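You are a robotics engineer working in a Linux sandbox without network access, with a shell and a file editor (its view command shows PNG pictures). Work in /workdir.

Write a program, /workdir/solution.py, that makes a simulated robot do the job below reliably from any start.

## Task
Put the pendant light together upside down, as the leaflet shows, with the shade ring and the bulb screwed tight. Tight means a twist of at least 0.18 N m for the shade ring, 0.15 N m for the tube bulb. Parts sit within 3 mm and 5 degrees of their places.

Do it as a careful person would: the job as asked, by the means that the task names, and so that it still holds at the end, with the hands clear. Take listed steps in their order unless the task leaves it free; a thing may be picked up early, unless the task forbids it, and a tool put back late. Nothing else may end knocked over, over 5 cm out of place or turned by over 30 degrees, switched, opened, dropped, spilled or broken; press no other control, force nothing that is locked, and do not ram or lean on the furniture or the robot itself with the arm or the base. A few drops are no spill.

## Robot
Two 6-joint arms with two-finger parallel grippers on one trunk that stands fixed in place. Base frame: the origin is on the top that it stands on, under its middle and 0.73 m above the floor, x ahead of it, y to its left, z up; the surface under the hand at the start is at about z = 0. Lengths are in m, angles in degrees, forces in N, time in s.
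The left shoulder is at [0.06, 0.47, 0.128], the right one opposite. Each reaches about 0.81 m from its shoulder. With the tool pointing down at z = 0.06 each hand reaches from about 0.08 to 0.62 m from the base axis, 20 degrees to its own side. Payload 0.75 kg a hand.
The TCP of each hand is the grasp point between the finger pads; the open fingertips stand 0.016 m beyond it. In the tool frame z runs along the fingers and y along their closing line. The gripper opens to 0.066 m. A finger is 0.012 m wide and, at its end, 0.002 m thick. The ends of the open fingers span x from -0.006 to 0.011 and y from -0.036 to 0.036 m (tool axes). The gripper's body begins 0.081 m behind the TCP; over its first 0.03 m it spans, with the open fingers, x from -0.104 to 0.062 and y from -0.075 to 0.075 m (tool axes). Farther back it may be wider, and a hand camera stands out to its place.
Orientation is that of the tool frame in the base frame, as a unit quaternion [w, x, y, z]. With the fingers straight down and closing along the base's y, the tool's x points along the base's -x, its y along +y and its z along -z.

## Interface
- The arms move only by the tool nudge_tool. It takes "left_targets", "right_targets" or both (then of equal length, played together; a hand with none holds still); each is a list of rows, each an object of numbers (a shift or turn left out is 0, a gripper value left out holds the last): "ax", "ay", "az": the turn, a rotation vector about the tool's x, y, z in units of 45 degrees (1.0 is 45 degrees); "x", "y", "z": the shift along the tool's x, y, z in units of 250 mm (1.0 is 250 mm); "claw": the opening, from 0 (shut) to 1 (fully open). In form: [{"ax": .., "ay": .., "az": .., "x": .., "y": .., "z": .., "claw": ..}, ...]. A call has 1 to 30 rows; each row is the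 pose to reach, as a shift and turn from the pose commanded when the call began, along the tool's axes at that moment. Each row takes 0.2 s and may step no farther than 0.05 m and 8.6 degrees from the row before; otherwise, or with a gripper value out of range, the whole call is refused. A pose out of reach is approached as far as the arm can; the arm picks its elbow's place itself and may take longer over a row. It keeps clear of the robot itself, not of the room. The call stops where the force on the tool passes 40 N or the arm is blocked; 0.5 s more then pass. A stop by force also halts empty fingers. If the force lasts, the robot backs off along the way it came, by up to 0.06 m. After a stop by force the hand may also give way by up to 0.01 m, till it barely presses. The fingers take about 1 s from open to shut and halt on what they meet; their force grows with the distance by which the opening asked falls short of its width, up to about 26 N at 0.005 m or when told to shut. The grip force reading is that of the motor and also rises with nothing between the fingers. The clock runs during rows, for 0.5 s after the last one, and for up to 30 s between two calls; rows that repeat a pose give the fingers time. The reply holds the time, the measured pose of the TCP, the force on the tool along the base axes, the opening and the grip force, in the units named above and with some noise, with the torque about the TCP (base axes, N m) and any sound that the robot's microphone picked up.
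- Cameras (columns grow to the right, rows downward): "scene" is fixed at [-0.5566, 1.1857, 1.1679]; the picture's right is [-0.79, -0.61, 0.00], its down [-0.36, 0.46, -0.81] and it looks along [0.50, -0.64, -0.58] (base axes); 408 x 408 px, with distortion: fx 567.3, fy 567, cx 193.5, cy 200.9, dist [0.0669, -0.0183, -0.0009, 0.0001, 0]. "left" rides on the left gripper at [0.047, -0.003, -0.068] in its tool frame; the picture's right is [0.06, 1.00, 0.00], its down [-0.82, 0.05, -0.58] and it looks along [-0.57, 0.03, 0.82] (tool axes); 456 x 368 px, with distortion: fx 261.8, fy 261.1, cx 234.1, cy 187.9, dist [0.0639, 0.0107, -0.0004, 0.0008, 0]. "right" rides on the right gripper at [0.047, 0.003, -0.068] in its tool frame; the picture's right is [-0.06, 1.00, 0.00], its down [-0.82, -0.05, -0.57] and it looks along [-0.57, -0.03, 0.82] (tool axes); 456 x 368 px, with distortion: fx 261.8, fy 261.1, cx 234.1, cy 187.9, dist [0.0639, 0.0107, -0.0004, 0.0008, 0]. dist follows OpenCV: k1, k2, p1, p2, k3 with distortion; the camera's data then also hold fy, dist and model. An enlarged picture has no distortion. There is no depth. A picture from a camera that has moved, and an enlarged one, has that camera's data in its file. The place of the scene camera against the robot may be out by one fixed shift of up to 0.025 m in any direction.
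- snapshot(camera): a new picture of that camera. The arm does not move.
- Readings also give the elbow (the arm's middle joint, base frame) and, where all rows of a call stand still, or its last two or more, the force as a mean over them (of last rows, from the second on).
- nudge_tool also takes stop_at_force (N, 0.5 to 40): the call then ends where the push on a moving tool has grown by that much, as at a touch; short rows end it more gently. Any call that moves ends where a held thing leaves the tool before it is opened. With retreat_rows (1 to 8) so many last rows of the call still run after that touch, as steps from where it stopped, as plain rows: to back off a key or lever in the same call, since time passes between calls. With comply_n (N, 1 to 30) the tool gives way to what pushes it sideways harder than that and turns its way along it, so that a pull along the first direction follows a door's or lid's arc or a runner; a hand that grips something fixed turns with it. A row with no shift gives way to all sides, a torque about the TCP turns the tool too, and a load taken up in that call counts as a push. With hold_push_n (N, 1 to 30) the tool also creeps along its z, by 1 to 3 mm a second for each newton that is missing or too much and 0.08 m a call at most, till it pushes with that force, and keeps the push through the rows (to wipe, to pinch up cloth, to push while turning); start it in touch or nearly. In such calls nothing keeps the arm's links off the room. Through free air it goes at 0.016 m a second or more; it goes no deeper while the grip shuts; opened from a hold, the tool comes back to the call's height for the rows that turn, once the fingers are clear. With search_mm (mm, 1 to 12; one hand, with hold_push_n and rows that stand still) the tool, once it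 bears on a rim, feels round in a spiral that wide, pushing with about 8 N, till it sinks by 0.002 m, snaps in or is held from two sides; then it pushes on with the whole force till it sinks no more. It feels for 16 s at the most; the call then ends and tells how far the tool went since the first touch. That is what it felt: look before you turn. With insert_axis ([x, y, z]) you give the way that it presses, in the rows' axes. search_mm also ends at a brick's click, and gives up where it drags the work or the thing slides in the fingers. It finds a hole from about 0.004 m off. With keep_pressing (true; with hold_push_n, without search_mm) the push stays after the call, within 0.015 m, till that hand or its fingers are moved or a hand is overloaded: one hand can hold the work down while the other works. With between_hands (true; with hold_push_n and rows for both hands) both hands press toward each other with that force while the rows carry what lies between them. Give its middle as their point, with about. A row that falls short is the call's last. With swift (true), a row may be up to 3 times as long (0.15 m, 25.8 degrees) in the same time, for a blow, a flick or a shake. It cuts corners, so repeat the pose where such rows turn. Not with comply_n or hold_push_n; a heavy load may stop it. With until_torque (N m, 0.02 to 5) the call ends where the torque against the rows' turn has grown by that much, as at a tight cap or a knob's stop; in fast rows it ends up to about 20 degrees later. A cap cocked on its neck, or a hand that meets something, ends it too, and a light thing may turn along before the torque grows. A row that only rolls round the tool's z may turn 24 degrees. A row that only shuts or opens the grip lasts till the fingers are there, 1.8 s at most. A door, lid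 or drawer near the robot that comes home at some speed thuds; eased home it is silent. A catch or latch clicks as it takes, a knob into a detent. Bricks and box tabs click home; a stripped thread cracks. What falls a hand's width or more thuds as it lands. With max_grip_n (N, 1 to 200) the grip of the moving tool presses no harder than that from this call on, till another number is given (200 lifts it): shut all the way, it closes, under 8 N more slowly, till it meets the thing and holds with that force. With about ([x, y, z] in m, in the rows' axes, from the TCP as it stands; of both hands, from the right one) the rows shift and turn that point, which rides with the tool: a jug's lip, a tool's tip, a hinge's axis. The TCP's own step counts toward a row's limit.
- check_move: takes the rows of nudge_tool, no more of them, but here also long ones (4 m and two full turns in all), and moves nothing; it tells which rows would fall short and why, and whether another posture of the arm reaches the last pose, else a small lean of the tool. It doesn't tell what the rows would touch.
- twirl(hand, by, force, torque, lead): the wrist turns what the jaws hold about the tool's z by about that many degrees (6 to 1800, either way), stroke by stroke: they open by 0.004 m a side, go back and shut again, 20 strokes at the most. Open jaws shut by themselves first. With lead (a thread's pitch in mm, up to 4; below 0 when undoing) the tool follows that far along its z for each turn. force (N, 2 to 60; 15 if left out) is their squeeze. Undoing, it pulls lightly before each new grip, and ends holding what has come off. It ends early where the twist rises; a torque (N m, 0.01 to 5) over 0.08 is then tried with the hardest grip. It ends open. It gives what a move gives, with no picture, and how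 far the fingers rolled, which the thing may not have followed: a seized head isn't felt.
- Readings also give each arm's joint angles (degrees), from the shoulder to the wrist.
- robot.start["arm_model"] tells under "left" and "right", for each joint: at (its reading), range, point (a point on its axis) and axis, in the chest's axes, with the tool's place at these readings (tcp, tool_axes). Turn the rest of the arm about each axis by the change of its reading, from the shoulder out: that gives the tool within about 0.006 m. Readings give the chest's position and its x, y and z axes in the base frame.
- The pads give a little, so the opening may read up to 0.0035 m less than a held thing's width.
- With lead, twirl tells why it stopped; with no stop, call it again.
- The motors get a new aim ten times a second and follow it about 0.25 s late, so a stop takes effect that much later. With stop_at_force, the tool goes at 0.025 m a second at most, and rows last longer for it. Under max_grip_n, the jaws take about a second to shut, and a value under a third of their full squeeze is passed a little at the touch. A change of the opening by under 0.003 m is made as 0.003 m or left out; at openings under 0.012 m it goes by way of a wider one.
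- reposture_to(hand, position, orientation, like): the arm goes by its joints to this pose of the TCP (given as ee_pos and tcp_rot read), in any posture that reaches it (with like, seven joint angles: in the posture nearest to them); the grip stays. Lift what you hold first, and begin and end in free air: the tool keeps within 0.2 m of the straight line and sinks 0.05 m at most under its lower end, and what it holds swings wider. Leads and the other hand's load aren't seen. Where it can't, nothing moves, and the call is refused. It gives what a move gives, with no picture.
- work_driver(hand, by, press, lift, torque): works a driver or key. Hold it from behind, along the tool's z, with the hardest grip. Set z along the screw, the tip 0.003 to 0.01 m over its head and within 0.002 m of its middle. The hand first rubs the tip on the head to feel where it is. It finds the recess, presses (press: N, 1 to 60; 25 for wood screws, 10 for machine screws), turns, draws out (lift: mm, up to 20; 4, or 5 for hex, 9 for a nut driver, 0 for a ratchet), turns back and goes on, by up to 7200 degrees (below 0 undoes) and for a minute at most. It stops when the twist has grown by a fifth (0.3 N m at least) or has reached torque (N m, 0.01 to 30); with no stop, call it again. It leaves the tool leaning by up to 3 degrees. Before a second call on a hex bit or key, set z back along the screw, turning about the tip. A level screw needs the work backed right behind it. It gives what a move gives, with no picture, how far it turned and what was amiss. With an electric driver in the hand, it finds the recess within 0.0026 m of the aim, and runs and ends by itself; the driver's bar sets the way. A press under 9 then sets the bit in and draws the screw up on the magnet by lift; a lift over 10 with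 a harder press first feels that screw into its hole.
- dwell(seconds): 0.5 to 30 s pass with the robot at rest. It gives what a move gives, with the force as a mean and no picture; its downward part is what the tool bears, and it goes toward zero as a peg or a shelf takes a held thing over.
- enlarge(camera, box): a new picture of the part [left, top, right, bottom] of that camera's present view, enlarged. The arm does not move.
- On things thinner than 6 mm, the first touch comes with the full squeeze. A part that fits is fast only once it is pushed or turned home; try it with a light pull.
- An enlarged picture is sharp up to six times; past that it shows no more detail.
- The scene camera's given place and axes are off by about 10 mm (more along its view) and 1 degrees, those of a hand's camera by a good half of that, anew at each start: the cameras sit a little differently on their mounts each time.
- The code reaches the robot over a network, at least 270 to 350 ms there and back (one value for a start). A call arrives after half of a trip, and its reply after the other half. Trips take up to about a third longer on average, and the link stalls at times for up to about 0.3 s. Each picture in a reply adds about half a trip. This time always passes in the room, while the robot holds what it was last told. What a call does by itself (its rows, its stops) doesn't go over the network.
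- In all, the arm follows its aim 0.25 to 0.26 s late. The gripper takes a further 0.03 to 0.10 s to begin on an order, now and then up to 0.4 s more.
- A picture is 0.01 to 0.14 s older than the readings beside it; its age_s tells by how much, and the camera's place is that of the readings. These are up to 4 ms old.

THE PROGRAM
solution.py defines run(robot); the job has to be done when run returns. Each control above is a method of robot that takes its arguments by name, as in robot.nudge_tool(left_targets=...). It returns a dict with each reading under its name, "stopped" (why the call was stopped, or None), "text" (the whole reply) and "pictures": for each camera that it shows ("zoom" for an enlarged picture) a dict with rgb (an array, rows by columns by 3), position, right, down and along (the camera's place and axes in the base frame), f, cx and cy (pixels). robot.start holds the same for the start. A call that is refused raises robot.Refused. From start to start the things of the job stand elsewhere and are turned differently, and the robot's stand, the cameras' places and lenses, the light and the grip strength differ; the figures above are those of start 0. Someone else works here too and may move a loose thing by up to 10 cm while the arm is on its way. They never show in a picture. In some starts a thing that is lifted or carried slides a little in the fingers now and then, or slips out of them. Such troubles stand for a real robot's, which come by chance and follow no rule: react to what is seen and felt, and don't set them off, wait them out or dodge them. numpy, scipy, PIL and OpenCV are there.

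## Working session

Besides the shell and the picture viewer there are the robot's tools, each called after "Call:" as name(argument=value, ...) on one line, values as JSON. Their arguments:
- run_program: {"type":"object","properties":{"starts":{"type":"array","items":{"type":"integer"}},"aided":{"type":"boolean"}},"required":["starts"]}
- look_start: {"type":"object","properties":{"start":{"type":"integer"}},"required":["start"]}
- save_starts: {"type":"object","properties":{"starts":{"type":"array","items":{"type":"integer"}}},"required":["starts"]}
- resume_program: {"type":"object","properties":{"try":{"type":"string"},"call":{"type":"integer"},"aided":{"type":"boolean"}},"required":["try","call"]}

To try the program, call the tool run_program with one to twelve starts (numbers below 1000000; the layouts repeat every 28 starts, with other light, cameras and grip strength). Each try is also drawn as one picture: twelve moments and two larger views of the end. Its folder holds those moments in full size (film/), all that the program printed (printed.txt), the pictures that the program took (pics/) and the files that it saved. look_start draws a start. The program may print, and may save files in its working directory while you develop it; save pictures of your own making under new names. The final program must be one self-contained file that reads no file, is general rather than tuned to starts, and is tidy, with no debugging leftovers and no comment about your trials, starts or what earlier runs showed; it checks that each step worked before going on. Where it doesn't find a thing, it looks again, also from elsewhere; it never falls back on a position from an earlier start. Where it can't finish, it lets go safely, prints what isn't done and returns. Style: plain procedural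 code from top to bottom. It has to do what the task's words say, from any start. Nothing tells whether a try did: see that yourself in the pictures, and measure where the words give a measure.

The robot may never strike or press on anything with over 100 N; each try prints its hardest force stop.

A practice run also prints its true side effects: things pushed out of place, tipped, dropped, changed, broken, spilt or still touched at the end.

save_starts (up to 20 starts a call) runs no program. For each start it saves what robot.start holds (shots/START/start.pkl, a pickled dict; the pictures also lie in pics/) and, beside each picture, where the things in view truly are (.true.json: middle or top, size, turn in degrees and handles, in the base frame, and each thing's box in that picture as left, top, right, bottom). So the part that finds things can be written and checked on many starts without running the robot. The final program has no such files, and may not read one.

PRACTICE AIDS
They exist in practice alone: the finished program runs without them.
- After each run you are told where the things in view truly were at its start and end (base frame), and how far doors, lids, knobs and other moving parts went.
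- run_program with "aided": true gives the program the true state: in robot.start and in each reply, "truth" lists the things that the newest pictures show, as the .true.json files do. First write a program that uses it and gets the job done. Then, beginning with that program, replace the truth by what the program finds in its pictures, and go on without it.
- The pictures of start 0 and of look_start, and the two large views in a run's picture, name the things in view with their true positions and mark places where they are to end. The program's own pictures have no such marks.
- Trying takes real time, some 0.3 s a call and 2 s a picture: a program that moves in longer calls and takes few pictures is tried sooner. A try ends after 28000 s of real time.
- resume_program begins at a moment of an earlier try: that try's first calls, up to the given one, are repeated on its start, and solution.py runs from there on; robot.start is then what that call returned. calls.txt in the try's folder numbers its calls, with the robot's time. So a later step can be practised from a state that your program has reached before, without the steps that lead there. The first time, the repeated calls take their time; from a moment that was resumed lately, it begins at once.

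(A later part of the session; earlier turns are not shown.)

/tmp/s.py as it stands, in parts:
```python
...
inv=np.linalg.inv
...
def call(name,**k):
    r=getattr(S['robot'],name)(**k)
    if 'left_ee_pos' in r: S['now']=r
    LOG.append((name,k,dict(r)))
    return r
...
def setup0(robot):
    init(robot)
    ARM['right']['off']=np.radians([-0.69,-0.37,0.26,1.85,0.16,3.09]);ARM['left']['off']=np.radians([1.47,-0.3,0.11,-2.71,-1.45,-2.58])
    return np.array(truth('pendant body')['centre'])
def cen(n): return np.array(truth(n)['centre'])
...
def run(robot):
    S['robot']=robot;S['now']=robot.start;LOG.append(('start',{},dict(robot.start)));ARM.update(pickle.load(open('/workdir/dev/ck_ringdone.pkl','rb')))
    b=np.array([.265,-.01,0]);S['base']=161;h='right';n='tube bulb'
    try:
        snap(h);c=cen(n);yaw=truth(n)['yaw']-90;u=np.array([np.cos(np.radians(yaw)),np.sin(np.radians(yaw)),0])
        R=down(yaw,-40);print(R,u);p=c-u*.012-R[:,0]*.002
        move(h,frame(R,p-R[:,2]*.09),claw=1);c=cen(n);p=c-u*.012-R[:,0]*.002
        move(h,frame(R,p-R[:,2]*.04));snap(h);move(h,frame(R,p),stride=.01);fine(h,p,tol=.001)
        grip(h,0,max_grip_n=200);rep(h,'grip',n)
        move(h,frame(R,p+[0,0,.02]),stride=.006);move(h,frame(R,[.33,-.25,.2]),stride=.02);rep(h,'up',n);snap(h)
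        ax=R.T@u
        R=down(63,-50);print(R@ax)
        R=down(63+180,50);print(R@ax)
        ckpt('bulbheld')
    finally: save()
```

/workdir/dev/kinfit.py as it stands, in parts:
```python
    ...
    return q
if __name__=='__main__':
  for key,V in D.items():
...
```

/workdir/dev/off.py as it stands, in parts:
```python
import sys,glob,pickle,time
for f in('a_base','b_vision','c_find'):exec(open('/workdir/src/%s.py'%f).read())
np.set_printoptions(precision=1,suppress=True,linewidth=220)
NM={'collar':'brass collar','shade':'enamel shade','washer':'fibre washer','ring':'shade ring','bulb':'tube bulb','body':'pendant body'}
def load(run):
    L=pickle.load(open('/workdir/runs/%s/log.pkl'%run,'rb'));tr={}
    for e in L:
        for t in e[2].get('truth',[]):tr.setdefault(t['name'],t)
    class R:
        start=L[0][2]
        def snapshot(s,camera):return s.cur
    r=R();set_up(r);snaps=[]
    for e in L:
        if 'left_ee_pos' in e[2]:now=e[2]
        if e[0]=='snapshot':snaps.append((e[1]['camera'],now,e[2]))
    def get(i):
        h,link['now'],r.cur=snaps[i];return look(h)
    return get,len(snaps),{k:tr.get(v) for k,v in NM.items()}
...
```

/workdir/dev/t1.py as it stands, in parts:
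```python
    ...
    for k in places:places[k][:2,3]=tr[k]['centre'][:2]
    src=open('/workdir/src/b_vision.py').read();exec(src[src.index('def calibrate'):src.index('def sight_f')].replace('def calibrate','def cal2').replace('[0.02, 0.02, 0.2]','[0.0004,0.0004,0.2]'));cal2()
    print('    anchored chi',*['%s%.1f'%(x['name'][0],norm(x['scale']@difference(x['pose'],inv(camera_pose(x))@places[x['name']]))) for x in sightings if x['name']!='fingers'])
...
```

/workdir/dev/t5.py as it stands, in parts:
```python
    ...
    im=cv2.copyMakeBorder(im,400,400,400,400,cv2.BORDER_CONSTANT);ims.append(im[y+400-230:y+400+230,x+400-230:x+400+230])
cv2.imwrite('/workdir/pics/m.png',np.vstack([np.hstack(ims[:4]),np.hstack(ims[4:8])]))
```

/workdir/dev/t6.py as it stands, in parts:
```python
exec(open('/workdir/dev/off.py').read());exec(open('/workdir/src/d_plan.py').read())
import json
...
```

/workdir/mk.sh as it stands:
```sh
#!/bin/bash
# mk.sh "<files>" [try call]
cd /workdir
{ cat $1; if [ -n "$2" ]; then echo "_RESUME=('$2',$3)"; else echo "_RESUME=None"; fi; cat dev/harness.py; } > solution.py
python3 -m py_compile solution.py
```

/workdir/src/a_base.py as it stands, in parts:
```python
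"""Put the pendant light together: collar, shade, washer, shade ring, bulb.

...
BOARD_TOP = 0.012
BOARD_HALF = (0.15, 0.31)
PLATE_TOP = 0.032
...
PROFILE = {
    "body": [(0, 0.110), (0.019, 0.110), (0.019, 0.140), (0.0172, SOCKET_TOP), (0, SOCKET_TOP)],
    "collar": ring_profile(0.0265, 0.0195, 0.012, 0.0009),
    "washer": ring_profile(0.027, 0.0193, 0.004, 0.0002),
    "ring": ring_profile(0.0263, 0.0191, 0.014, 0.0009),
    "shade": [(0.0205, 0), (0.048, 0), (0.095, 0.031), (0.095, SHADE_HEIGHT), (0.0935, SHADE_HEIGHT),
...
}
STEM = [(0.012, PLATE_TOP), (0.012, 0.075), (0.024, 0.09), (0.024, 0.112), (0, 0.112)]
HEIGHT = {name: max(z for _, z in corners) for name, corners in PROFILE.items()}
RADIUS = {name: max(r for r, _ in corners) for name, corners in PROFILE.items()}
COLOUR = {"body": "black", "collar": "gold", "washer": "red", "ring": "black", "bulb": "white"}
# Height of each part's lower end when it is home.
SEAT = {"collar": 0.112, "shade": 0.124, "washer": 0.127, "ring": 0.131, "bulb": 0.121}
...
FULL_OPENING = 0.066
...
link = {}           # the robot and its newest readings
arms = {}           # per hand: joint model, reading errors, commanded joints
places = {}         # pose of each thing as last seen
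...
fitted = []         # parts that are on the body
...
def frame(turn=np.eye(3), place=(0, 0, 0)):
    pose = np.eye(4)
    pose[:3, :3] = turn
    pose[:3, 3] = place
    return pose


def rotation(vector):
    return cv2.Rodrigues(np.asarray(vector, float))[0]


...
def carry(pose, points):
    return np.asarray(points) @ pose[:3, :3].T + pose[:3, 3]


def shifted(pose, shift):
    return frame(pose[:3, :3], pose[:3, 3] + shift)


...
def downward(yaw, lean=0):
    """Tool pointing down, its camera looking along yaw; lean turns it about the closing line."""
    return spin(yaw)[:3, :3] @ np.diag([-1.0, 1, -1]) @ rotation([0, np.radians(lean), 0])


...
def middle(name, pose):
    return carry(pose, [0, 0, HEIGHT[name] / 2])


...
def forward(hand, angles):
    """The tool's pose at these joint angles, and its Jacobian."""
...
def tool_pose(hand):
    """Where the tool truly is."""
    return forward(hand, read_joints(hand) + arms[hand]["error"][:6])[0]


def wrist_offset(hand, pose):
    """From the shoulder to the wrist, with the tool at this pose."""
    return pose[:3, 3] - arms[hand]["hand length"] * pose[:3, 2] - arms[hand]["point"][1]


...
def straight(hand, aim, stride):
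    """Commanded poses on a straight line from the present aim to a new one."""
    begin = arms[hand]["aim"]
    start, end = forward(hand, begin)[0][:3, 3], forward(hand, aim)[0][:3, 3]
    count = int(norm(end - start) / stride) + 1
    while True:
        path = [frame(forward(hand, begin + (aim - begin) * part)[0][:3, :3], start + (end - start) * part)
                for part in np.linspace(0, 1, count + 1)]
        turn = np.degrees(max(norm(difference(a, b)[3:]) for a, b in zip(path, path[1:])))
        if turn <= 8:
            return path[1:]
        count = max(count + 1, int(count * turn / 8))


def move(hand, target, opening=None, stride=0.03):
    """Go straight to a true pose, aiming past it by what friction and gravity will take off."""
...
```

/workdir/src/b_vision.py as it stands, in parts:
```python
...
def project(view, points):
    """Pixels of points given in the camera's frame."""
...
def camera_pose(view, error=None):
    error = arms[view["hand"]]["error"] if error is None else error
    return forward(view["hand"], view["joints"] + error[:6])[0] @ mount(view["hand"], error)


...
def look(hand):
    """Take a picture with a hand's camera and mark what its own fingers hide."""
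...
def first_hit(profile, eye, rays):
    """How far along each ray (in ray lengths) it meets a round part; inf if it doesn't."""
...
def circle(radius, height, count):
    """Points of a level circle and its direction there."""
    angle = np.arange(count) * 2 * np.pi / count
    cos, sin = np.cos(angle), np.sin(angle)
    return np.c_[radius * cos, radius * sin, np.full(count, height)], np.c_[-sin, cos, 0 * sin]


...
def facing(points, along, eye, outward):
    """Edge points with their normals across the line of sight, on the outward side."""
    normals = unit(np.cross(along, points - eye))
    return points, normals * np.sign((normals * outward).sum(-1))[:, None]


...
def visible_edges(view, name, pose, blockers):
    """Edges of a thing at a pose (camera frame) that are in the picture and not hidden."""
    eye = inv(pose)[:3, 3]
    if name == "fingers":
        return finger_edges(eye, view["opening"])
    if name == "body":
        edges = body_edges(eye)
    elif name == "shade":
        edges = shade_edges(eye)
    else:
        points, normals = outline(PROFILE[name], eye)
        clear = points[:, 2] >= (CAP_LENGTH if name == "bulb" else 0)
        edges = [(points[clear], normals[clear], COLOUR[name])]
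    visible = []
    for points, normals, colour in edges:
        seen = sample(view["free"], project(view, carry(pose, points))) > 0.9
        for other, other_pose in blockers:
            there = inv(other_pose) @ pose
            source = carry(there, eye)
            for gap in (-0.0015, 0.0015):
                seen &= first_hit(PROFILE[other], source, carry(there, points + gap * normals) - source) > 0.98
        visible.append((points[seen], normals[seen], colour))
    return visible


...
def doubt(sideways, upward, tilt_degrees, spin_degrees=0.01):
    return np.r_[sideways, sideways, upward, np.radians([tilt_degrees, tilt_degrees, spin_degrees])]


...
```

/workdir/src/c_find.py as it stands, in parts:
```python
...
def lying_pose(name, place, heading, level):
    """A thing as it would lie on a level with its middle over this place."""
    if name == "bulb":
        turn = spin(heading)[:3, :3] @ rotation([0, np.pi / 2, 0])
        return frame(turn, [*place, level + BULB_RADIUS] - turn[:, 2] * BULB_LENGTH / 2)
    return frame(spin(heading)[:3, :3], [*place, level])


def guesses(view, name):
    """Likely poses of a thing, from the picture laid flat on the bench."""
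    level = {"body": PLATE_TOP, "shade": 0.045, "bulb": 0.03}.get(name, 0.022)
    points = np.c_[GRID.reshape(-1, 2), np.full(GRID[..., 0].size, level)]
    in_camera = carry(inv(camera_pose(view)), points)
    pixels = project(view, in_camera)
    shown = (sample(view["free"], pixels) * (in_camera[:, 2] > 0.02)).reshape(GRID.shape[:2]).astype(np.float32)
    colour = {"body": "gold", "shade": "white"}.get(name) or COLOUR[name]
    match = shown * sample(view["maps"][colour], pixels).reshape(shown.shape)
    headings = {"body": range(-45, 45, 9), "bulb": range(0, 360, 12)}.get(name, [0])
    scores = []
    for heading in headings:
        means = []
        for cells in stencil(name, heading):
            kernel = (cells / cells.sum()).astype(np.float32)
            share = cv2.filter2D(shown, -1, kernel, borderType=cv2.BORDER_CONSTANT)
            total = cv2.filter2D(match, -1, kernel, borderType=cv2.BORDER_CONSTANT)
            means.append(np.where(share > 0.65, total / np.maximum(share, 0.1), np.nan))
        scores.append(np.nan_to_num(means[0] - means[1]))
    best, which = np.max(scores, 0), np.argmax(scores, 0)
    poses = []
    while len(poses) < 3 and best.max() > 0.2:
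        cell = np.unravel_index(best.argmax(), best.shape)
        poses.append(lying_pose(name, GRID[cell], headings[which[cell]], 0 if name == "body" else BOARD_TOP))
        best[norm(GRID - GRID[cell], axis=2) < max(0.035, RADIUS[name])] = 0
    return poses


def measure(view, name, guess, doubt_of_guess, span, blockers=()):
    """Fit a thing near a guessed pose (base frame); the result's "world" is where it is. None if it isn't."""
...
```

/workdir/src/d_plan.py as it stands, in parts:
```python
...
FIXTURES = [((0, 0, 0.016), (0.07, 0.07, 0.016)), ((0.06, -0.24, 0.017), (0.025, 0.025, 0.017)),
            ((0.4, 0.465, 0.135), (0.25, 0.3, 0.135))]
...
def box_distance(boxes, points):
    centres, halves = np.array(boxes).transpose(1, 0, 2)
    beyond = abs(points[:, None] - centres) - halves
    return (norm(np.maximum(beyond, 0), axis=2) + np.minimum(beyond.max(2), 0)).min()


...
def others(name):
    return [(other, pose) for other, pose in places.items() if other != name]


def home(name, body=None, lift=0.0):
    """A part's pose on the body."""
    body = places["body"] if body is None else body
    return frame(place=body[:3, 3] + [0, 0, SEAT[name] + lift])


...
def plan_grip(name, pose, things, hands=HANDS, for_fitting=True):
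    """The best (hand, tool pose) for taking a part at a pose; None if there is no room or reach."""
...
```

```bash
cd /workdir && for s in 0 9 12; do echo == $s; cut -c1-220 runs/024_start$s/trace.txt; done
cat > dev/ev.py <<'E'
import sys,glob,pickle,time
for f in('a_base','b_vision','c_find','d_plan','e_steps'):exec(open('/workdir/src/%s.py'%f).read())
np.set_printoptions(precision=1,suppress=True,linewidth=220)
NM={'collar':'brass collar','shade':'enamel shade','washer':'fibre washer','ring':'shade ring','bulb':'tube bulb','body':'pendant body'}
class Run:
    def __init__(s,run):
        s.L=pickle.load(open('/workdir/runs/%s/log.pkl'%run,'rb'));s.E=pickle.load(open('/workdir/runs/%s/ev.pkl'%run,'rb'));s.Refused=KeyError;s.name=run
        s.looks=[e[1] for e in s.E if e[0]=='look']
    def snapshot(s,camera):return s.cur
    def view(s,i):
        a,p,f=[e for e in s.E if e[0]=='look' and e[1]==i][0][2]
        import copy
        arms.clear();arms.update(copy.deepcopy(a));places.clear();places.update(copy.deepcopy(p));fitted[:]=f
        link.update(robot=s,now=[e[2] for e in s.L[:i] if 'left_ee_pos' in e[2]][-1]);s.cur=s.L[i][2]
        return look(s.L[i][1]['camera'])
    def measures(s,i):return [e[2:] for e in s.E if e[0]=='measure' and e[1]==i]
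    def truth(s,i,name):
        for e in s.L[i::-1]:
            for t in e[2].get('truth',[]):
                if t['name']==NM[name]:return t
def overlay(view,items,scale=2,im=None):
    if im is None:im=cv2.resize(view['rgb'][...,::-1],None,fx=scale,fy=scale,interpolation=cv2.INTER_CUBIC)
    C=inv(camera_pose(view))
    for name,pose,bl,col in items:
        for p,n,c in visible_edges(view,name,C@pose,[(o,C@q) for o,q in bl]):
            for x,y in project(view,carry(C@pose,p)):
                if abs(x)<2000 and abs(y)<2000:cv2.circle(im,(int(((x+.5)*scale-.5)*16),int(((y+.5)*scale-.5)*16)),14,col,-1,cv2.LINE_AA,4)
    return im
def sheet(ims,cols):
    while len(ims)%cols:ims.append(0*ims[0])
    cv2.imwrite('/workdir/pics/m.png',np.vstack([np.hstack(ims[r:r+cols]) for r in range(0,len(ims),cols)]))
if __name__=='__main__' and sys.argv[0].endswith('ev.py'):
    ims=[];sc=float(sys.argv[2])
    for a in sys.argv[3:]:
        if 'start' in a:R=Run(a);continue
        i=max(k for k in R.looks if k<=int(a));v=R.view(i)
        M=R.measures(i);im=overlay(v,[(m[0],m[1] if m[5] is None else m[5]['world'],m[4],(0,0,255) if m[5] is None else (0,255,0)) for m in M[:4]],sc)
        cv2.putText(im,'%s %d'%(R.name[4:],i),(3,14),0,.5,(0,255,255),1);ims.append(im)
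    sheet(ims,int(sys.argv[1]))
E
```

```text
== 0
 19   31   claw left 0.025 w 0.0253 tcp [  5.2 449.  302.8] true [ 0  0 77] t0
 21   34   claw left 0.045 w 0.0451 tcp [  4.8 449.1 302.8] true [ 0  0 77] t0
 23   36   claw left 0.066 w 0.0659 tcp [  4.8 449.1 302.8] true [ 0  0 77] t0
 35   57 found body [ 0.  0. 71.] t0 true [ 0  0 77] t0
 35   57 found shade [ 23.  250.2  33.5] t0 true [ 22 250  34] t0
 35   57 found bulb [ 141.2 -170.1   34.2] t89 true [ 143 -170   34] t90
 35   57 found washer [  58.9 -139.6   21.3] t0 true [  60 -140   22] t0
 35   57 found collar [   5.1 -253.4   17.9] t10 true [   7 -254   18] t0
 35   57 found ring [ 144.1 -267.    25.4] t0 true [ 149 -265   19] t0
 35   57 TROUBLE none RuntimeError: there is no room to grip the collar ['run', 'fit_part', 'move_aside']
 36   73   claw left 0.066 w 0.0659 tcp [ 31.3 109.9 238.7] true [ 0  0 77] t0
 36   73 TROUBLE none RuntimeError: there is no room to grip the collar ['run', 'fit_part', 'move_aside']
 37   78   claw left 0.066 w 0.0659 tcp [ 31.6 109.9 238.7] true [ 0  0 77] t0
 37   78 TROUBLE none RuntimeError: there is no room to grip the collar ['run', 'fit_part', 'move_aside']
 38   83   claw left 0.066 w 0.0659 tcp [ 31.8 109.9 238.6] true [ 0  0 77] t0
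== 9
 19   31   claw left 0.025 w 0.0255 tcp [-72.2 460.3 302.1] true [ 0  0 77] t0
 21   33   claw left 0.045 w 0.0456 tcp [-72.6 460.5 302.1] true [ 0  0 77] t0
 23   35   claw left 0.066 w 0.066 tcp [-72.3 460.5 302.1] true [ 0  0 77] t0
 35   55 found body [ 0.  0. 71.] t0 true [ 0  0 77] t0
 35   55 found shade [-73.7 216.5  33.5] t0 true [-70 217  34] t0
 35   55 found bulb [  5.2 -75.9  47.4] t80 true [  62 -413   22] t90
 35   55 found washer [  62.3 -139.3   23.1] t0 true [  60 -140   22] t0
 35   55 found collar [ 147.  -133.9   22.4] t0 true [ 146 -135   18] t0
 35   55 found ring [-101.7 -234.5   27.9] t0 true [-105 -226   19] t0
 38   75 socket right s97 n75 [0.5 0.2 3.9]
 38   75 PICK right collar True
 41   80   again collar s86 n100 [ 149.1 -133.1   21.2] t0 true [ 146 -135   18] t0
 43   82   again collar s88 n96 [ 148.8 -132.9   22. ] t0 true [ 146 -135   18] t0
 48   89   claw right 0 w 0.0507 tcp [ 149.2 -130.    27.9] true [ 144 -135   18] t0
 51   92   hold collar s80 n75 [ 2.8 -0.3 17.2] lean 2.5 side -0.2 | [ 148.5 -135.    80.1] t2 true [ 145 -137   82] t0
 55   99   hold collar none [ 2.9 -0.4 19.2] lean -7.3 side -0.8 | [  3.6   0.  159.1] t10 true [  5   0 159] t1
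 57  104   hold collar s82 n82 [ 3.7 -0.1 19.8] lean -0.7 side -0.5 | [ -0.5   1.  162.5] t6 true [ -1   2 163] t8
 58  105   lower [  0.4  -2.1 158.7] t0 true [  0  -2 159] t1
 74  121   lowered [  0.4  -1.3 117.5] t1 true [  0  -1 118] t0 F [4.6, 9.1, 1.9]
 75  121   hold collar none [ 3.7 -0.1 19.8] lean -0.7 side -0.5 | [  0.4  -1.3 117.5] t1 true [  0  -1 118] t0
 76  123   claw right 0.066 w 0.066 tcp [  1.8   1.5 131.7] true [  0  -1 118] t0
 79  126 TROUBLE none RuntimeError: the collar is not seen on the body ['run', 'fit_part', 'check_seat']
 80  127   claw right 0.066 w 0.066 tcp [  0.8   0.9 194.8] true [  0  -1 118] t0
 82  131 socket right s78 n60 [ 0.2 -0.1  4. ]
 82  131 PICK right collar True
 84  134 TROUBLE none RuntimeError: the collar is no longer there ['run', 'fit_part', 'pick_up', 'look_again']
 85  136   claw right 0.066 w 0.066 tcp [  0.8   1.3 192.7] true [  0  -1 118] t0
112  184 TROUBLE none RuntimeError: the collar is not in sight ['run', 'fit_part', 'seek']
113  186   claw left 0.066 w 0.066 tcp [ 40.  211.6 260.4] true [  0  -1 118] t0
== 12
 19   33   claw left 0.025 w 0.0246 tcp [-40.5 395.5 304.9] true [ 0  0 77] t0
 21   35   claw left 0.045 w 0.0445 tcp [-40.3 395.3 304.9] true [ 0  0 77] t0
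 23   38   claw left 0.066 w 0.0656 tcp [-40.7 395.7 304.9] true [ 0  0 77] t0
 35   59 found body [ 0.  0. 71.] t0 true [ 0  0 77] t0
 35   59 found shade [-34.2 220.5  33.5] t0 true [-33 221  34] t0
 35   59 found bulb [  -2.9 -206.5   34.3] t90 true [  -3 -208   34] t90
 35   59 found washer [  61.4 -138.1   20. ] t0 true [  60 -140   22] t0
 35   59 found collar [-156.8  -92.9   14.1] t21 true [-159  -92   15] t21
 35   59 found ring [ -21.7 -297.8   22.1] t0 true [ -25 -302   19] t0
 38   80 socket right s86 n76 [-0.4  1.3  2. ]
 38   80 PICK right collar True
 42   91   again collar s71 n69 [-159.   -91.8   17.7] t14 true [-159  -92   15] t21
 46   97   again collar s94 n91 [-158.9  -91.7   19.1] t8 true [-159  -92   15] t21
 48   99   again collar s84 n81 [-158.4  -91.5   17.2] t20 true [-159  -92   15] t21
 53  106   claw right 0 w 0.0512 tcp [-155.7  -92.3   27.1] true [-160  -92   15] t20
 56  110   hold collar s85 n72 [ 1.9 -0.  17.6] lean 14.8 side 0.4 | [-163.   -94.3   74.6] t20 true [-165  -94   75] t21
 61  121   hold collar none [ 1.9 -0.  17.6] lean 14.8 side 0.4 | [  0.2   0.4 170.5] t0 true [ -1   1 171] t1
 63  123   hold collar none [ 1.9 -0.  17.6] lean 14.8 side 0.4 | [  2.6   1.4 166.5] t0 true [  1   2 167] t1
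 64  125   lower [  0.4  -0.6 149.1] t0 true [ -1   0 150] t1
 81  143   lowered [  1.5   0.6 119. ] t1 true [  0   1 119] t0 F [1.8, 2.8, 1.3]
 82  143   hold collar none [ 1.9 -0.  17.6] lean 14.8 side 0.4 | [  1.5   0.6 119. ] t1 true [  0   1 119] t0
 83  145   claw right 0.066 w 0.0659 tcp [ -2.3  -4.  129.4] true [  0   1 118] t0
 86  148 TROUBLE none RuntimeError: the collar is not seen on the body ['run', 'fit_part', 'check_seat']
 87  150   claw right 0.066 w 0.0659 tcp [ -8.3 -16.  198.5] true [  0   1 118] t0
 90  162 socket left s78 n62 [ 0.3 -0.1  0.9]
 90  162 PICK left collar True
 92  166 TROUBLE none RuntimeError: the collar is no longer there ['run', 'fit_part', 'pick_up', 'look_again']
 93  167   claw left 0.066 w 0.0656 tcp [  2.8  -2.5 190.9] true [  0   1 118] t0
121  219 sought collar [ 12.  108.4  24.1] t0 true [  0   1 118] t0
123  227 socket left s77 n60 [ 0.6 -0.   0.3]
123  227 PICK left collar True
126  237 TROUBLE none RuntimeError: the collar is no longer there ['run', 'fit_part', 'pick_up', 'look_again']
127  238   claw left 0.066 w 0.0656 tcp [ 10.6 111.2  95.7] true [  0   1 118] t0
```

```bash
cd /workdir && python3 dev/ev.py 4 1.1 024_start9 38 43 51 55 57 75 79 82 024_start12 61 63 82 86
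```

```text
(no output)
```

View /workdir/pics/m.png

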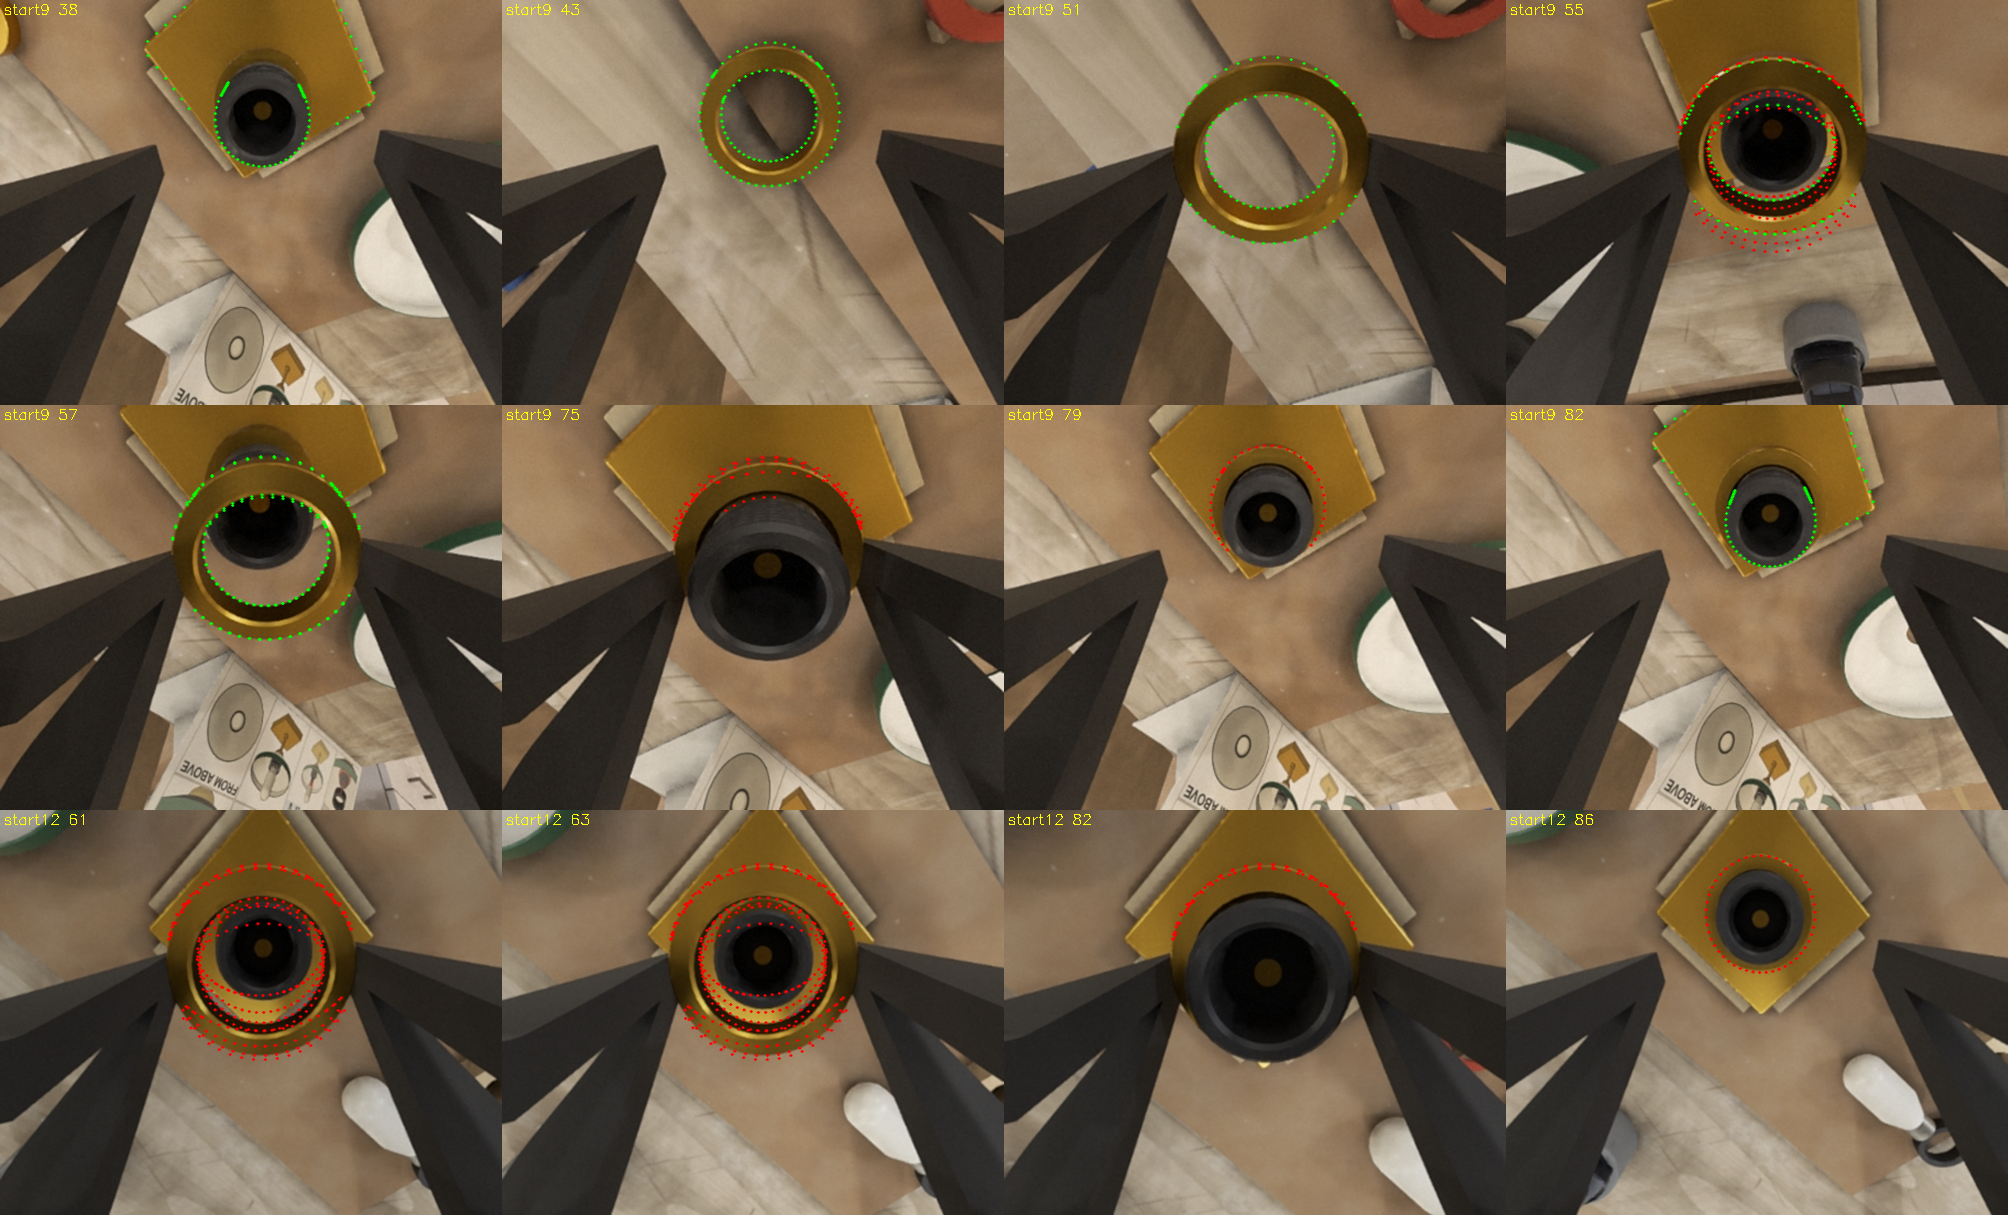

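```bash
cd /workdir && python3 - <<'E'
def sub(p,*pairs):
    s=open(p).read()
    for a,b in pairs:
        assert a in s,(p,a)
        s=s.replace(a,b)
    open(p,'w').write(s)
open('dev/sub.py','w').write('''def sub(p,*pairs):
    p='/workdir/src/'+p if '/' not in p else p
    s=open(p).read()
    for a,b in pairs:
        assert a in s,(p,a)
        s=s.replace(a,b)
    open(p,'w').write(s)
''')
sub('src/a_base.py',
('''STEM = [(0.012, PLATE_TOP), (0.012, 0.075), (0.024, 0.09), (0.024, 0.112), (0, 0.112)]''','''STEM = [(0.012, PLATE_TOP), (0.012, 0.075), (0.024, 0.09), (0.024, 0.112), (0, 0.112)]
PROFILE["foot"] = [(0.08, PLATE_TOP), *STEM]'''),
('''COLOUR = {"body": "black", "collar": "gold", "washer": "red", "ring": "black", "bulb": "white"}''','''COLOUR = {"body": "black", "foot": "gold", "collar": "gold", "shade": "white", "washer": "red", "ring": "black",
          "bulb": "white"}'''),
('''    begin = arms[hand]["aim"]
    start, end = forward(hand, begin)[0][:3, 3], forward(hand, aim)[0][:3, 3]
    count = int(norm(end - start) / stride) + 1
    while True:
        path = [frame(forward(hand, begin + (aim - begin) * part)[0][:3, :3], start + (end - start) * part)
                for part in np.linspace(0, 1, count + 1)]
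''','''    begin, holds = arms[hand]["aim"], arms[hand]["holds"]
    load = middle(holds[0], inv(holds[1])) if holds else np.zeros(3)
    start, end = carry(forward(hand, begin)[0], load), carry(forward(hand, aim)[0], load)
    count = int(norm(end - start) / stride) + 1
    while True:
        path = [frame(forward(hand, begin + (aim - begin) * part)[0][:3, :3], start + (end - start) * part)
                @ frame(place=-load) for part in np.linspace(0, 1, count + 1)]
'''),
('"""Commanded poses on a straight line from the present aim to a new one."""','"""Commanded poses from the present aim to a new one; the TCP, or the part held, goes straight."""'))
sub('src/b_vision.py',
('''        for other, other_pose in blockers:
            there = inv(other_pose) @ pose
            source = carry(there, eye)
            for gap in (-0.0015, 0.0015):
                seen &= first_hit(PROFILE[other], source, carry(there, points + gap * normals) - source) > 0.98
''','''        for gap in (-0.0012, 0.0012) if blockers else ():
            hits = []
            for other, other_pose in blockers:
                there = inv(other_pose) @ pose
                source = carry(there, eye)
                hits.append(first_hit(PROFILE[other], source, carry(there, points + gap * normals) - source))
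            alike = np.array([COLOUR[other] == colour for other, _ in blockers])[np.argmin(hits, 0)]
            seen &= np.min(hits, 0) > np.where(alike & (gap > 0), 100, 0.98)
'''),
('"""Edges of a thing at a pose (camera frame) that are in the picture and not hidden."""','"""Edges of a thing at a pose (camera frame) that no blocker hides or backs with the same colour."""'))
sub('src/c_find.py',
('''    colour = {"body": "gold", "shade": "white"}.get(name) or COLOUR[name]
''','''    colour = "gold" if name == "body" else COLOUR[name]
'''),
('''    return (0 < centre[2] < 0.055 and box_distance(FIXTURES[2:], carry(inv(places["body"]), [centre])) > 0
''','''    apart = box_distance(FIXTURES, carry(inv(places["body"]), [centre]))
    return (0 < centre[2] < 0.055 and apart > (0.016 if name == "bulb" else 0)
'''),
('on the bench, off the leaflet and not inside another thing','on the bench and not inside a fixture or another thing'),
('''    if name != "bulb" and slope < np.radians(7):
        heading, slope = 0, 0
''','''    local = carry(inv(places["body"]), centre)[:2]
    overhang = local - np.clip(local, *np.outer([-1, 1], np.subtract(BOARD_HALF, 0.003)))
    if name in ("collar", "ring", "washer") and (0 if slope > 0.2 else 0.006) < norm(overhang) < 0.027:
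        heading = np.degrees(np.arctan2(*(places["body"][:2, :2] @ overhang)[::-1]))
        slope = np.arcsin(BOARD_TOP / (RADIUS[name] + max(0, norm(overhang) - 0.005)))
    elif name != "bulb" and slope < (0.06 if name == "shade" else 0.3):
        heading, slope = 0, 0
'''),
('''    """A measured pose of a lying part, levelled if it is nearly so and with its y axis level."""''','''    """A measured pose as the part would rest there: level, or leaning over the board's edge. Its y axis is level."""'''),
('if result and plausible(name, result["world"]):','if result and result["share"] > 0.67 and plausible(name, result["world"]):'))
sub('src/d_plan.py',
('norm(wrist_offset(hand, high)) + 0.01 * abs(angles[5])','max(norm(wrist_offset(hand, high)), 0.55) + 0.005 * abs(angles[5])'),
('''def home(''','''def lamp(body):
    """The body and the parts on it, as (name, pose) things."""
    return [("body", body), ("foot", body)] + [(part, home(part, body)) for part in fitted]


def home('''))
sub('src/e_steps.py',
('''    hiding = [(part, home(part, guess)) for part in fitted if part != name] + [("body", guess)] * (name == "ring")
    found = measure(view, name, guess @ seat, doubt(0.003, 0.002, 0.4, 1), 0.005, [*hiding, *blockers])''','''    hiding = [thing for thing in lamp(guess) if thing[0] not in (name, "foot")]
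    found = measure(view, name, guess @ seat, doubt(0.003, 0.002, 0.4, 1), 0.005, hiding)'''),
('def measure_socket(view, guess, blockers=()):','def measure_socket(view, guess):'),
('''    for swing in (0, 15, -15, 35, -35):''','''    for swing in (0,) if blockers else (0, 15, -15, 35, -35):'''),
('''            places[name] = settled(name, max(found, key=lambda result: result["merit"])["world"])


def seek''','''            places[name] = settled(name, max(found, key=lambda result: result["merit"])["world"])
    for name in SEAT:
        if name not in places:
            seek(name)


def seek'''),
('''    lamp = [("body", body)] + [(part, home(part, body)) for part in fitted]
    travel(hand, fitting_pose(hand, name, arms[hand]["holds"][1], body, ENTRY[name] + 0.022))
    for _ in range(4):
        for gap in (0.016, 0.008):
            measure_hold(hand, look(hand), lamp)
''','''    for attempt in range(4):
        if attempt:
            travel(hand, frame(downward(0), [0.18, lookout(hand, 0.3)[1, 3], 0.24]))
            measure_hold(hand, look(hand))
        travel(hand, fitting_pose(hand, name, arms[hand]["holds"][1], body, ENTRY[name] + 0.022))
        for gap in (0.016, 0.008):
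            measure_hold(hand, look(hand), lamp(body))
'''),
('''        measure_hold(hand, look(hand), lamp)
''','''        measure_hold(hand, look(hand), lamp(body))
'''),
('''    move(hand, socket_view(tool_pose(hand)), stride=0.015)
    lamp = [("body", body)] + [(part, home(part, body)) for part in fitted]
    found = measure(look(hand), name, home(name, body, height - SEAT[name]), doubt(0.002, 0.004, 5), 0.005, lamp)
''','''    facing = turning_pose(hand, places["body"], 0.22)
    travel(hand, shifted(facing, 0.11 * facing[:3, 0]) @ frame(rotation([0, np.radians(-10), 0])), FULL_OPENING)
    view = look(hand)
    body = measure_socket(view, places["body"]) if name in ("collar", "shade", "washer") else body
    found = measure(view, name, home(name, body, height - SEAT[name]), doubt(0.001, 0.005, 5), 0.006, lamp(body))
'''))
E
./mk.sh "src/a_base.py src/b_vision.py src/c_find.py src/d_plan.py src/e_steps.py"
cat > /tmp/x.py <<'E'
exec(open('/workdir/dev/ev.py').read().split("if __name__")[0])
R=Run('024_start0');v=R.view(R.looks[-1])
print(places.keys())
places['collar']=settled('collar',lying_pose('collar',places['body'][:2,3]+[.005,-.2534],0,.012))
p=plan_grip('collar',places['collar'],others('collar'));print(p)
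R=Run('024_start9');v=R.view(55);print(measure_hold('right',v,lamp(places['body'])),inv(arms['right']['holds'][1])[:3]*1000)
R=Run('024_start12')
for i in(61,63,82):v=R.view(i);print(measure_hold('right',v,lamp(places['body'])),inv(arms['right']['holds'][1])[:3]*1000)
E
python3 /tmp/x.py
```

```text
dict_keys(['body', 'shade'])
('right', array([[-1. , -0.3,  0. ,  0.3],
       [-0.3,  1. ,  0. , -0.3],
       [ 0. ,  0. , -1. ,  0. ],
       [ 0. ,  0. ,  0. ,  1. ]]))
True [[-999.9    0.1   16.8    3.9]
 [   0.1 1000.    -2.6   -0.1]
 [ -16.8   -2.6 -999.9   20. ]]
False [[-967.    -1.6  254.6    1.9]
 [   0.  1000.     6.2   -0. ]
 [-254.6    6.  -967.    17.6]]
False [[-967.    -1.6  254.6    1.9]
 [   0.  1000.     6.2   -0. ]
 [-254.6    6.  -967.    17.6]]
False [[-967.    -1.6  254.6    1.9]
 [   0.  1000.     6.2   -0. ]
 [-254.6    6.  -967.    17.6]]
```

Call:
run_program(starts=[0,9,12,2], aided=true)

```text
start 0: the program ran to its end; ended at 617 s after 365 calls; force stops 0; side effects: none; picture: runs/025_start0/film.png
truly, at the start (base frame, m): brass collar middle [0.272, -0.264, 0.018], turned 95.0 degrees; enamel shade middle [0.287, 0.24, 0.034], turned 14.0 degrees; fibre washer middle [0.325, -0.15, 0.022], turned -90.0 degrees; shade ring middle [0.414, -0.275, 0.019], turned 67.0 degrees; tube bulb middle [0.408, -0.18, 0.034], turned 105.0 degrees; pendant body middle [0.265, -0.01, 0.077], turned -90.0 degrees; light kit board middle [0.265, -0.01, 0.017], turned -90.0 degrees; leaflet middle [0.518, 0.37, 0.133], turned -90.0 degrees
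truly, at the end (base frame, m): enamel shade middle [0.265, -0.009, 0.145], turned -21.0 degrees; fibre washer middle [0.265, -0.01, 0.129], turned 95.0 degrees; shade ring middle [0.265, -0.01, 0.138], turned -134.0 degrees; tube bulb middle [0.265, -0.01, 0.176], turned -45.0 degrees; leaflet middle [0.518, 0.37, 0.133], turned -90.0 degrees
Fitting the collar: stopped in row 6 (right hand): the held thing left the tool; the commanded pose is now the measured one.
The ring is tight after 5.0 turns.
The bulb is tight after 3.0 turns.

start 9: the program ran to its end; ended at 640 s after 397 calls; force stops 0; side effects: none; picture: runs/025_start9/film.png
truly, at the start (base frame, m): brass collar middle [0.461, -0.145, 0.018], turned -162.0 degrees; enamel shade middle [0.245, 0.207, 0.034], turned -147.0 degrees; fibre washer middle [0.375, -0.15, 0.022], turned -90.0 degrees; shade ring middle [0.21, -0.236, 0.019], turned 141.0 degrees; tube bulb middle [0.377, -0.423, 0.022], turned 130.0 degrees; pendant body middle [0.315, -0.01, 0.077], turned -90.0 degrees; light kit board middle [0.315, -0.01, 0.017], turned -90.0 degrees
truly, at the end (base frame, m): brass collar middle [0.315, -0.01, 0.118], turned -166.0 degrees; enamel shade middle [0.315, -0.011, 0.145], turned -156.0 degrees; shade ring middle [0.315, -0.01, 0.138], turned -92.0 degrees; tube bulb middle [0.315, -0.01, 0.187], turned -106.0 degrees; leaflet middle [0.568, 0.37, 0.133], turned -90.0 degrees
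Fitting the shade: stopped in row 3 (left hand): the held thing left the tool; the commanded pose is now the measured one.
Fitting the shade: the shade is no longer there.
The ring is tight after 4.2 turns.
Fitting the bulb: the bulb is not seen in the fingers.
Fitting the bulb: the right hand can't reach the place.
Fitting the bulb: the socket is not in sight.
Not done: bulb

start 12: the program ran to its end; ended at 602 s after 404 calls; force stops 0; side effects: none; picture: runs/025_start12/film.png
truly, at the start (base frame, m): brass collar middle [0.156, -0.052, 0.015], turned 8.0 degrees; enamel shade middle [0.282, 0.261, 0.034], turned -152.0 degrees; fibre washer middle [0.375, -0.1, 0.022], turned -90.0 degrees; shade ring middle [0.29, -0.262, 0.019], turned -112.0 degrees; tube bulb middle [0.312, -0.168, 0.034], turned -89.0 degrees; pendant body middle [0.315, 0.04, 0.077], turned -90.0 degrees; light kit board middle [0.315, 0.04, 0.017], turned -90.0 degrees; leaflet middle [0.568, 0.42, 0.133], turned -90.0 degrees
truly, at the end (base frame, m): enamel shade middle [0.34, 0.027, 0.156], turned -119.0 degrees; fibre washer middle [0.34, 0.027, 0.139], turned -97.0 degrees; shade ring middle [0.339, 0.027, 0.158], turned -137.0 degrees; tube bulb middle [0.412, -0.356, 0.021], turned -11.0 degrees; leaflet middle [0.568, 0.42, 0.133], turned -90.0 degrees
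Fitting the ring: stopped in row 2 (left hand): the held thing left the tool; the commanded pose is now the measured one.
Fitting the ring: the socket is not in sight.
Fitting the ring: the socket is not in sight.
Not done: ring, bulb

start 2: the program crashed; ended at 165 s after 108 calls; force stops 0; side effects: pd bulb is still touched; picture: runs/025_start2/film.png
truly, at the start (base frame, m): brass collar middle [0.189, -0.159, 0.018], turned -102.0 degrees; enamel shade middle [0.292, 0.27, 0.034], turned -109.0 degrees; fibre washer middle [0.375, -0.15, 0.022], turned -90.0 degrees; shade ring middle [0.297, -0.285, 0.019], turned -103.0 degrees; tube bulb middle [0.178, -0.066, 0.034], turned 136.0 degrees; pendant body middle [0.315, -0.01, 0.077], turned -90.0 degrees; light kit board middle [0.315, -0.01, 0.017], turned -90.0 degrees
truly, at the end (base frame, m): brass collar middle [0.316, -0.009, 0.118], turned -102.0 degrees; enamel shade middle [0.292, 0.27, 0.034], turned -109.0 degrees; fibre washer middle [0.375, -0.15, 0.022], turned -90.0 degrees; shade ring middle [0.297, -0.285, 0.019], turned -103.0 degrees; tube bulb middle [0.143, -0.094, 0.089], turned -121.0 degrees; pendant body middle [0.315, -0.01, 0.077], turned -90.0 degrees; light kit board middle [0.315, -0.01, 0.017], turned -90.0 degrees; leaflet middle [0.568, 0.37, 0.133], turned -90.0 degrees
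Fitting the shade: there is no free place for the bulb.
Traceback (most recent call last):
  File "solution.py", line 1353, in run
    fit_part(name)
    ~~~~~~~~^^^^^^
  File "solution.py", line 1311, in fit_part
    make_room()
    ~~~~~~~~~^^
  File "solution.py", line 1306, in make_room
    move_aside(name)
    ~~~~~~~~~~^^^^^^
  File "solution.py", line 1157, in move_aside
    lay_down(plan[0])
    ~~~~~~~~^^^^^^^^^
  File "solution.py", line 1406, in g
    r = fn(*a, **k)
  File "solution.py", line 1138, in lay_down
    raise RuntimeError(f"there is no free place for the {name}")
RuntimeError: there is no free place for the bulb

During handling of the above exception, another exception occurred:

Traceback (most recent call last):
  File "solution.py", line 1435, in run
    try: _run(_Rec(robot, old, _RESUME[1] if _RESUME else 0))
         ~~~~^^^^^^^^^^^^^^^^^^^^^^^^^^^^^^^^^^^^^^^^^^^^^^^^
  File "solution.py", line 1357, in run
    make_safe()
    ~~~~~~~~~^^
  File "solution.py", line 1406, in g
    r = fn(*a, **k)
  File "solution.py", line 1340, in make_safe
    lay_down(hand)
    ~~~~~~~~^^^^^^
  File "solution.py", line 1406, in g
    r = fn(*a, **k)
  File "solution.py", line 1138, in lay_down
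    raise RuntimeError(f"there is no free place for the {name}")
RuntimeError: there is no free place for the bulb
```

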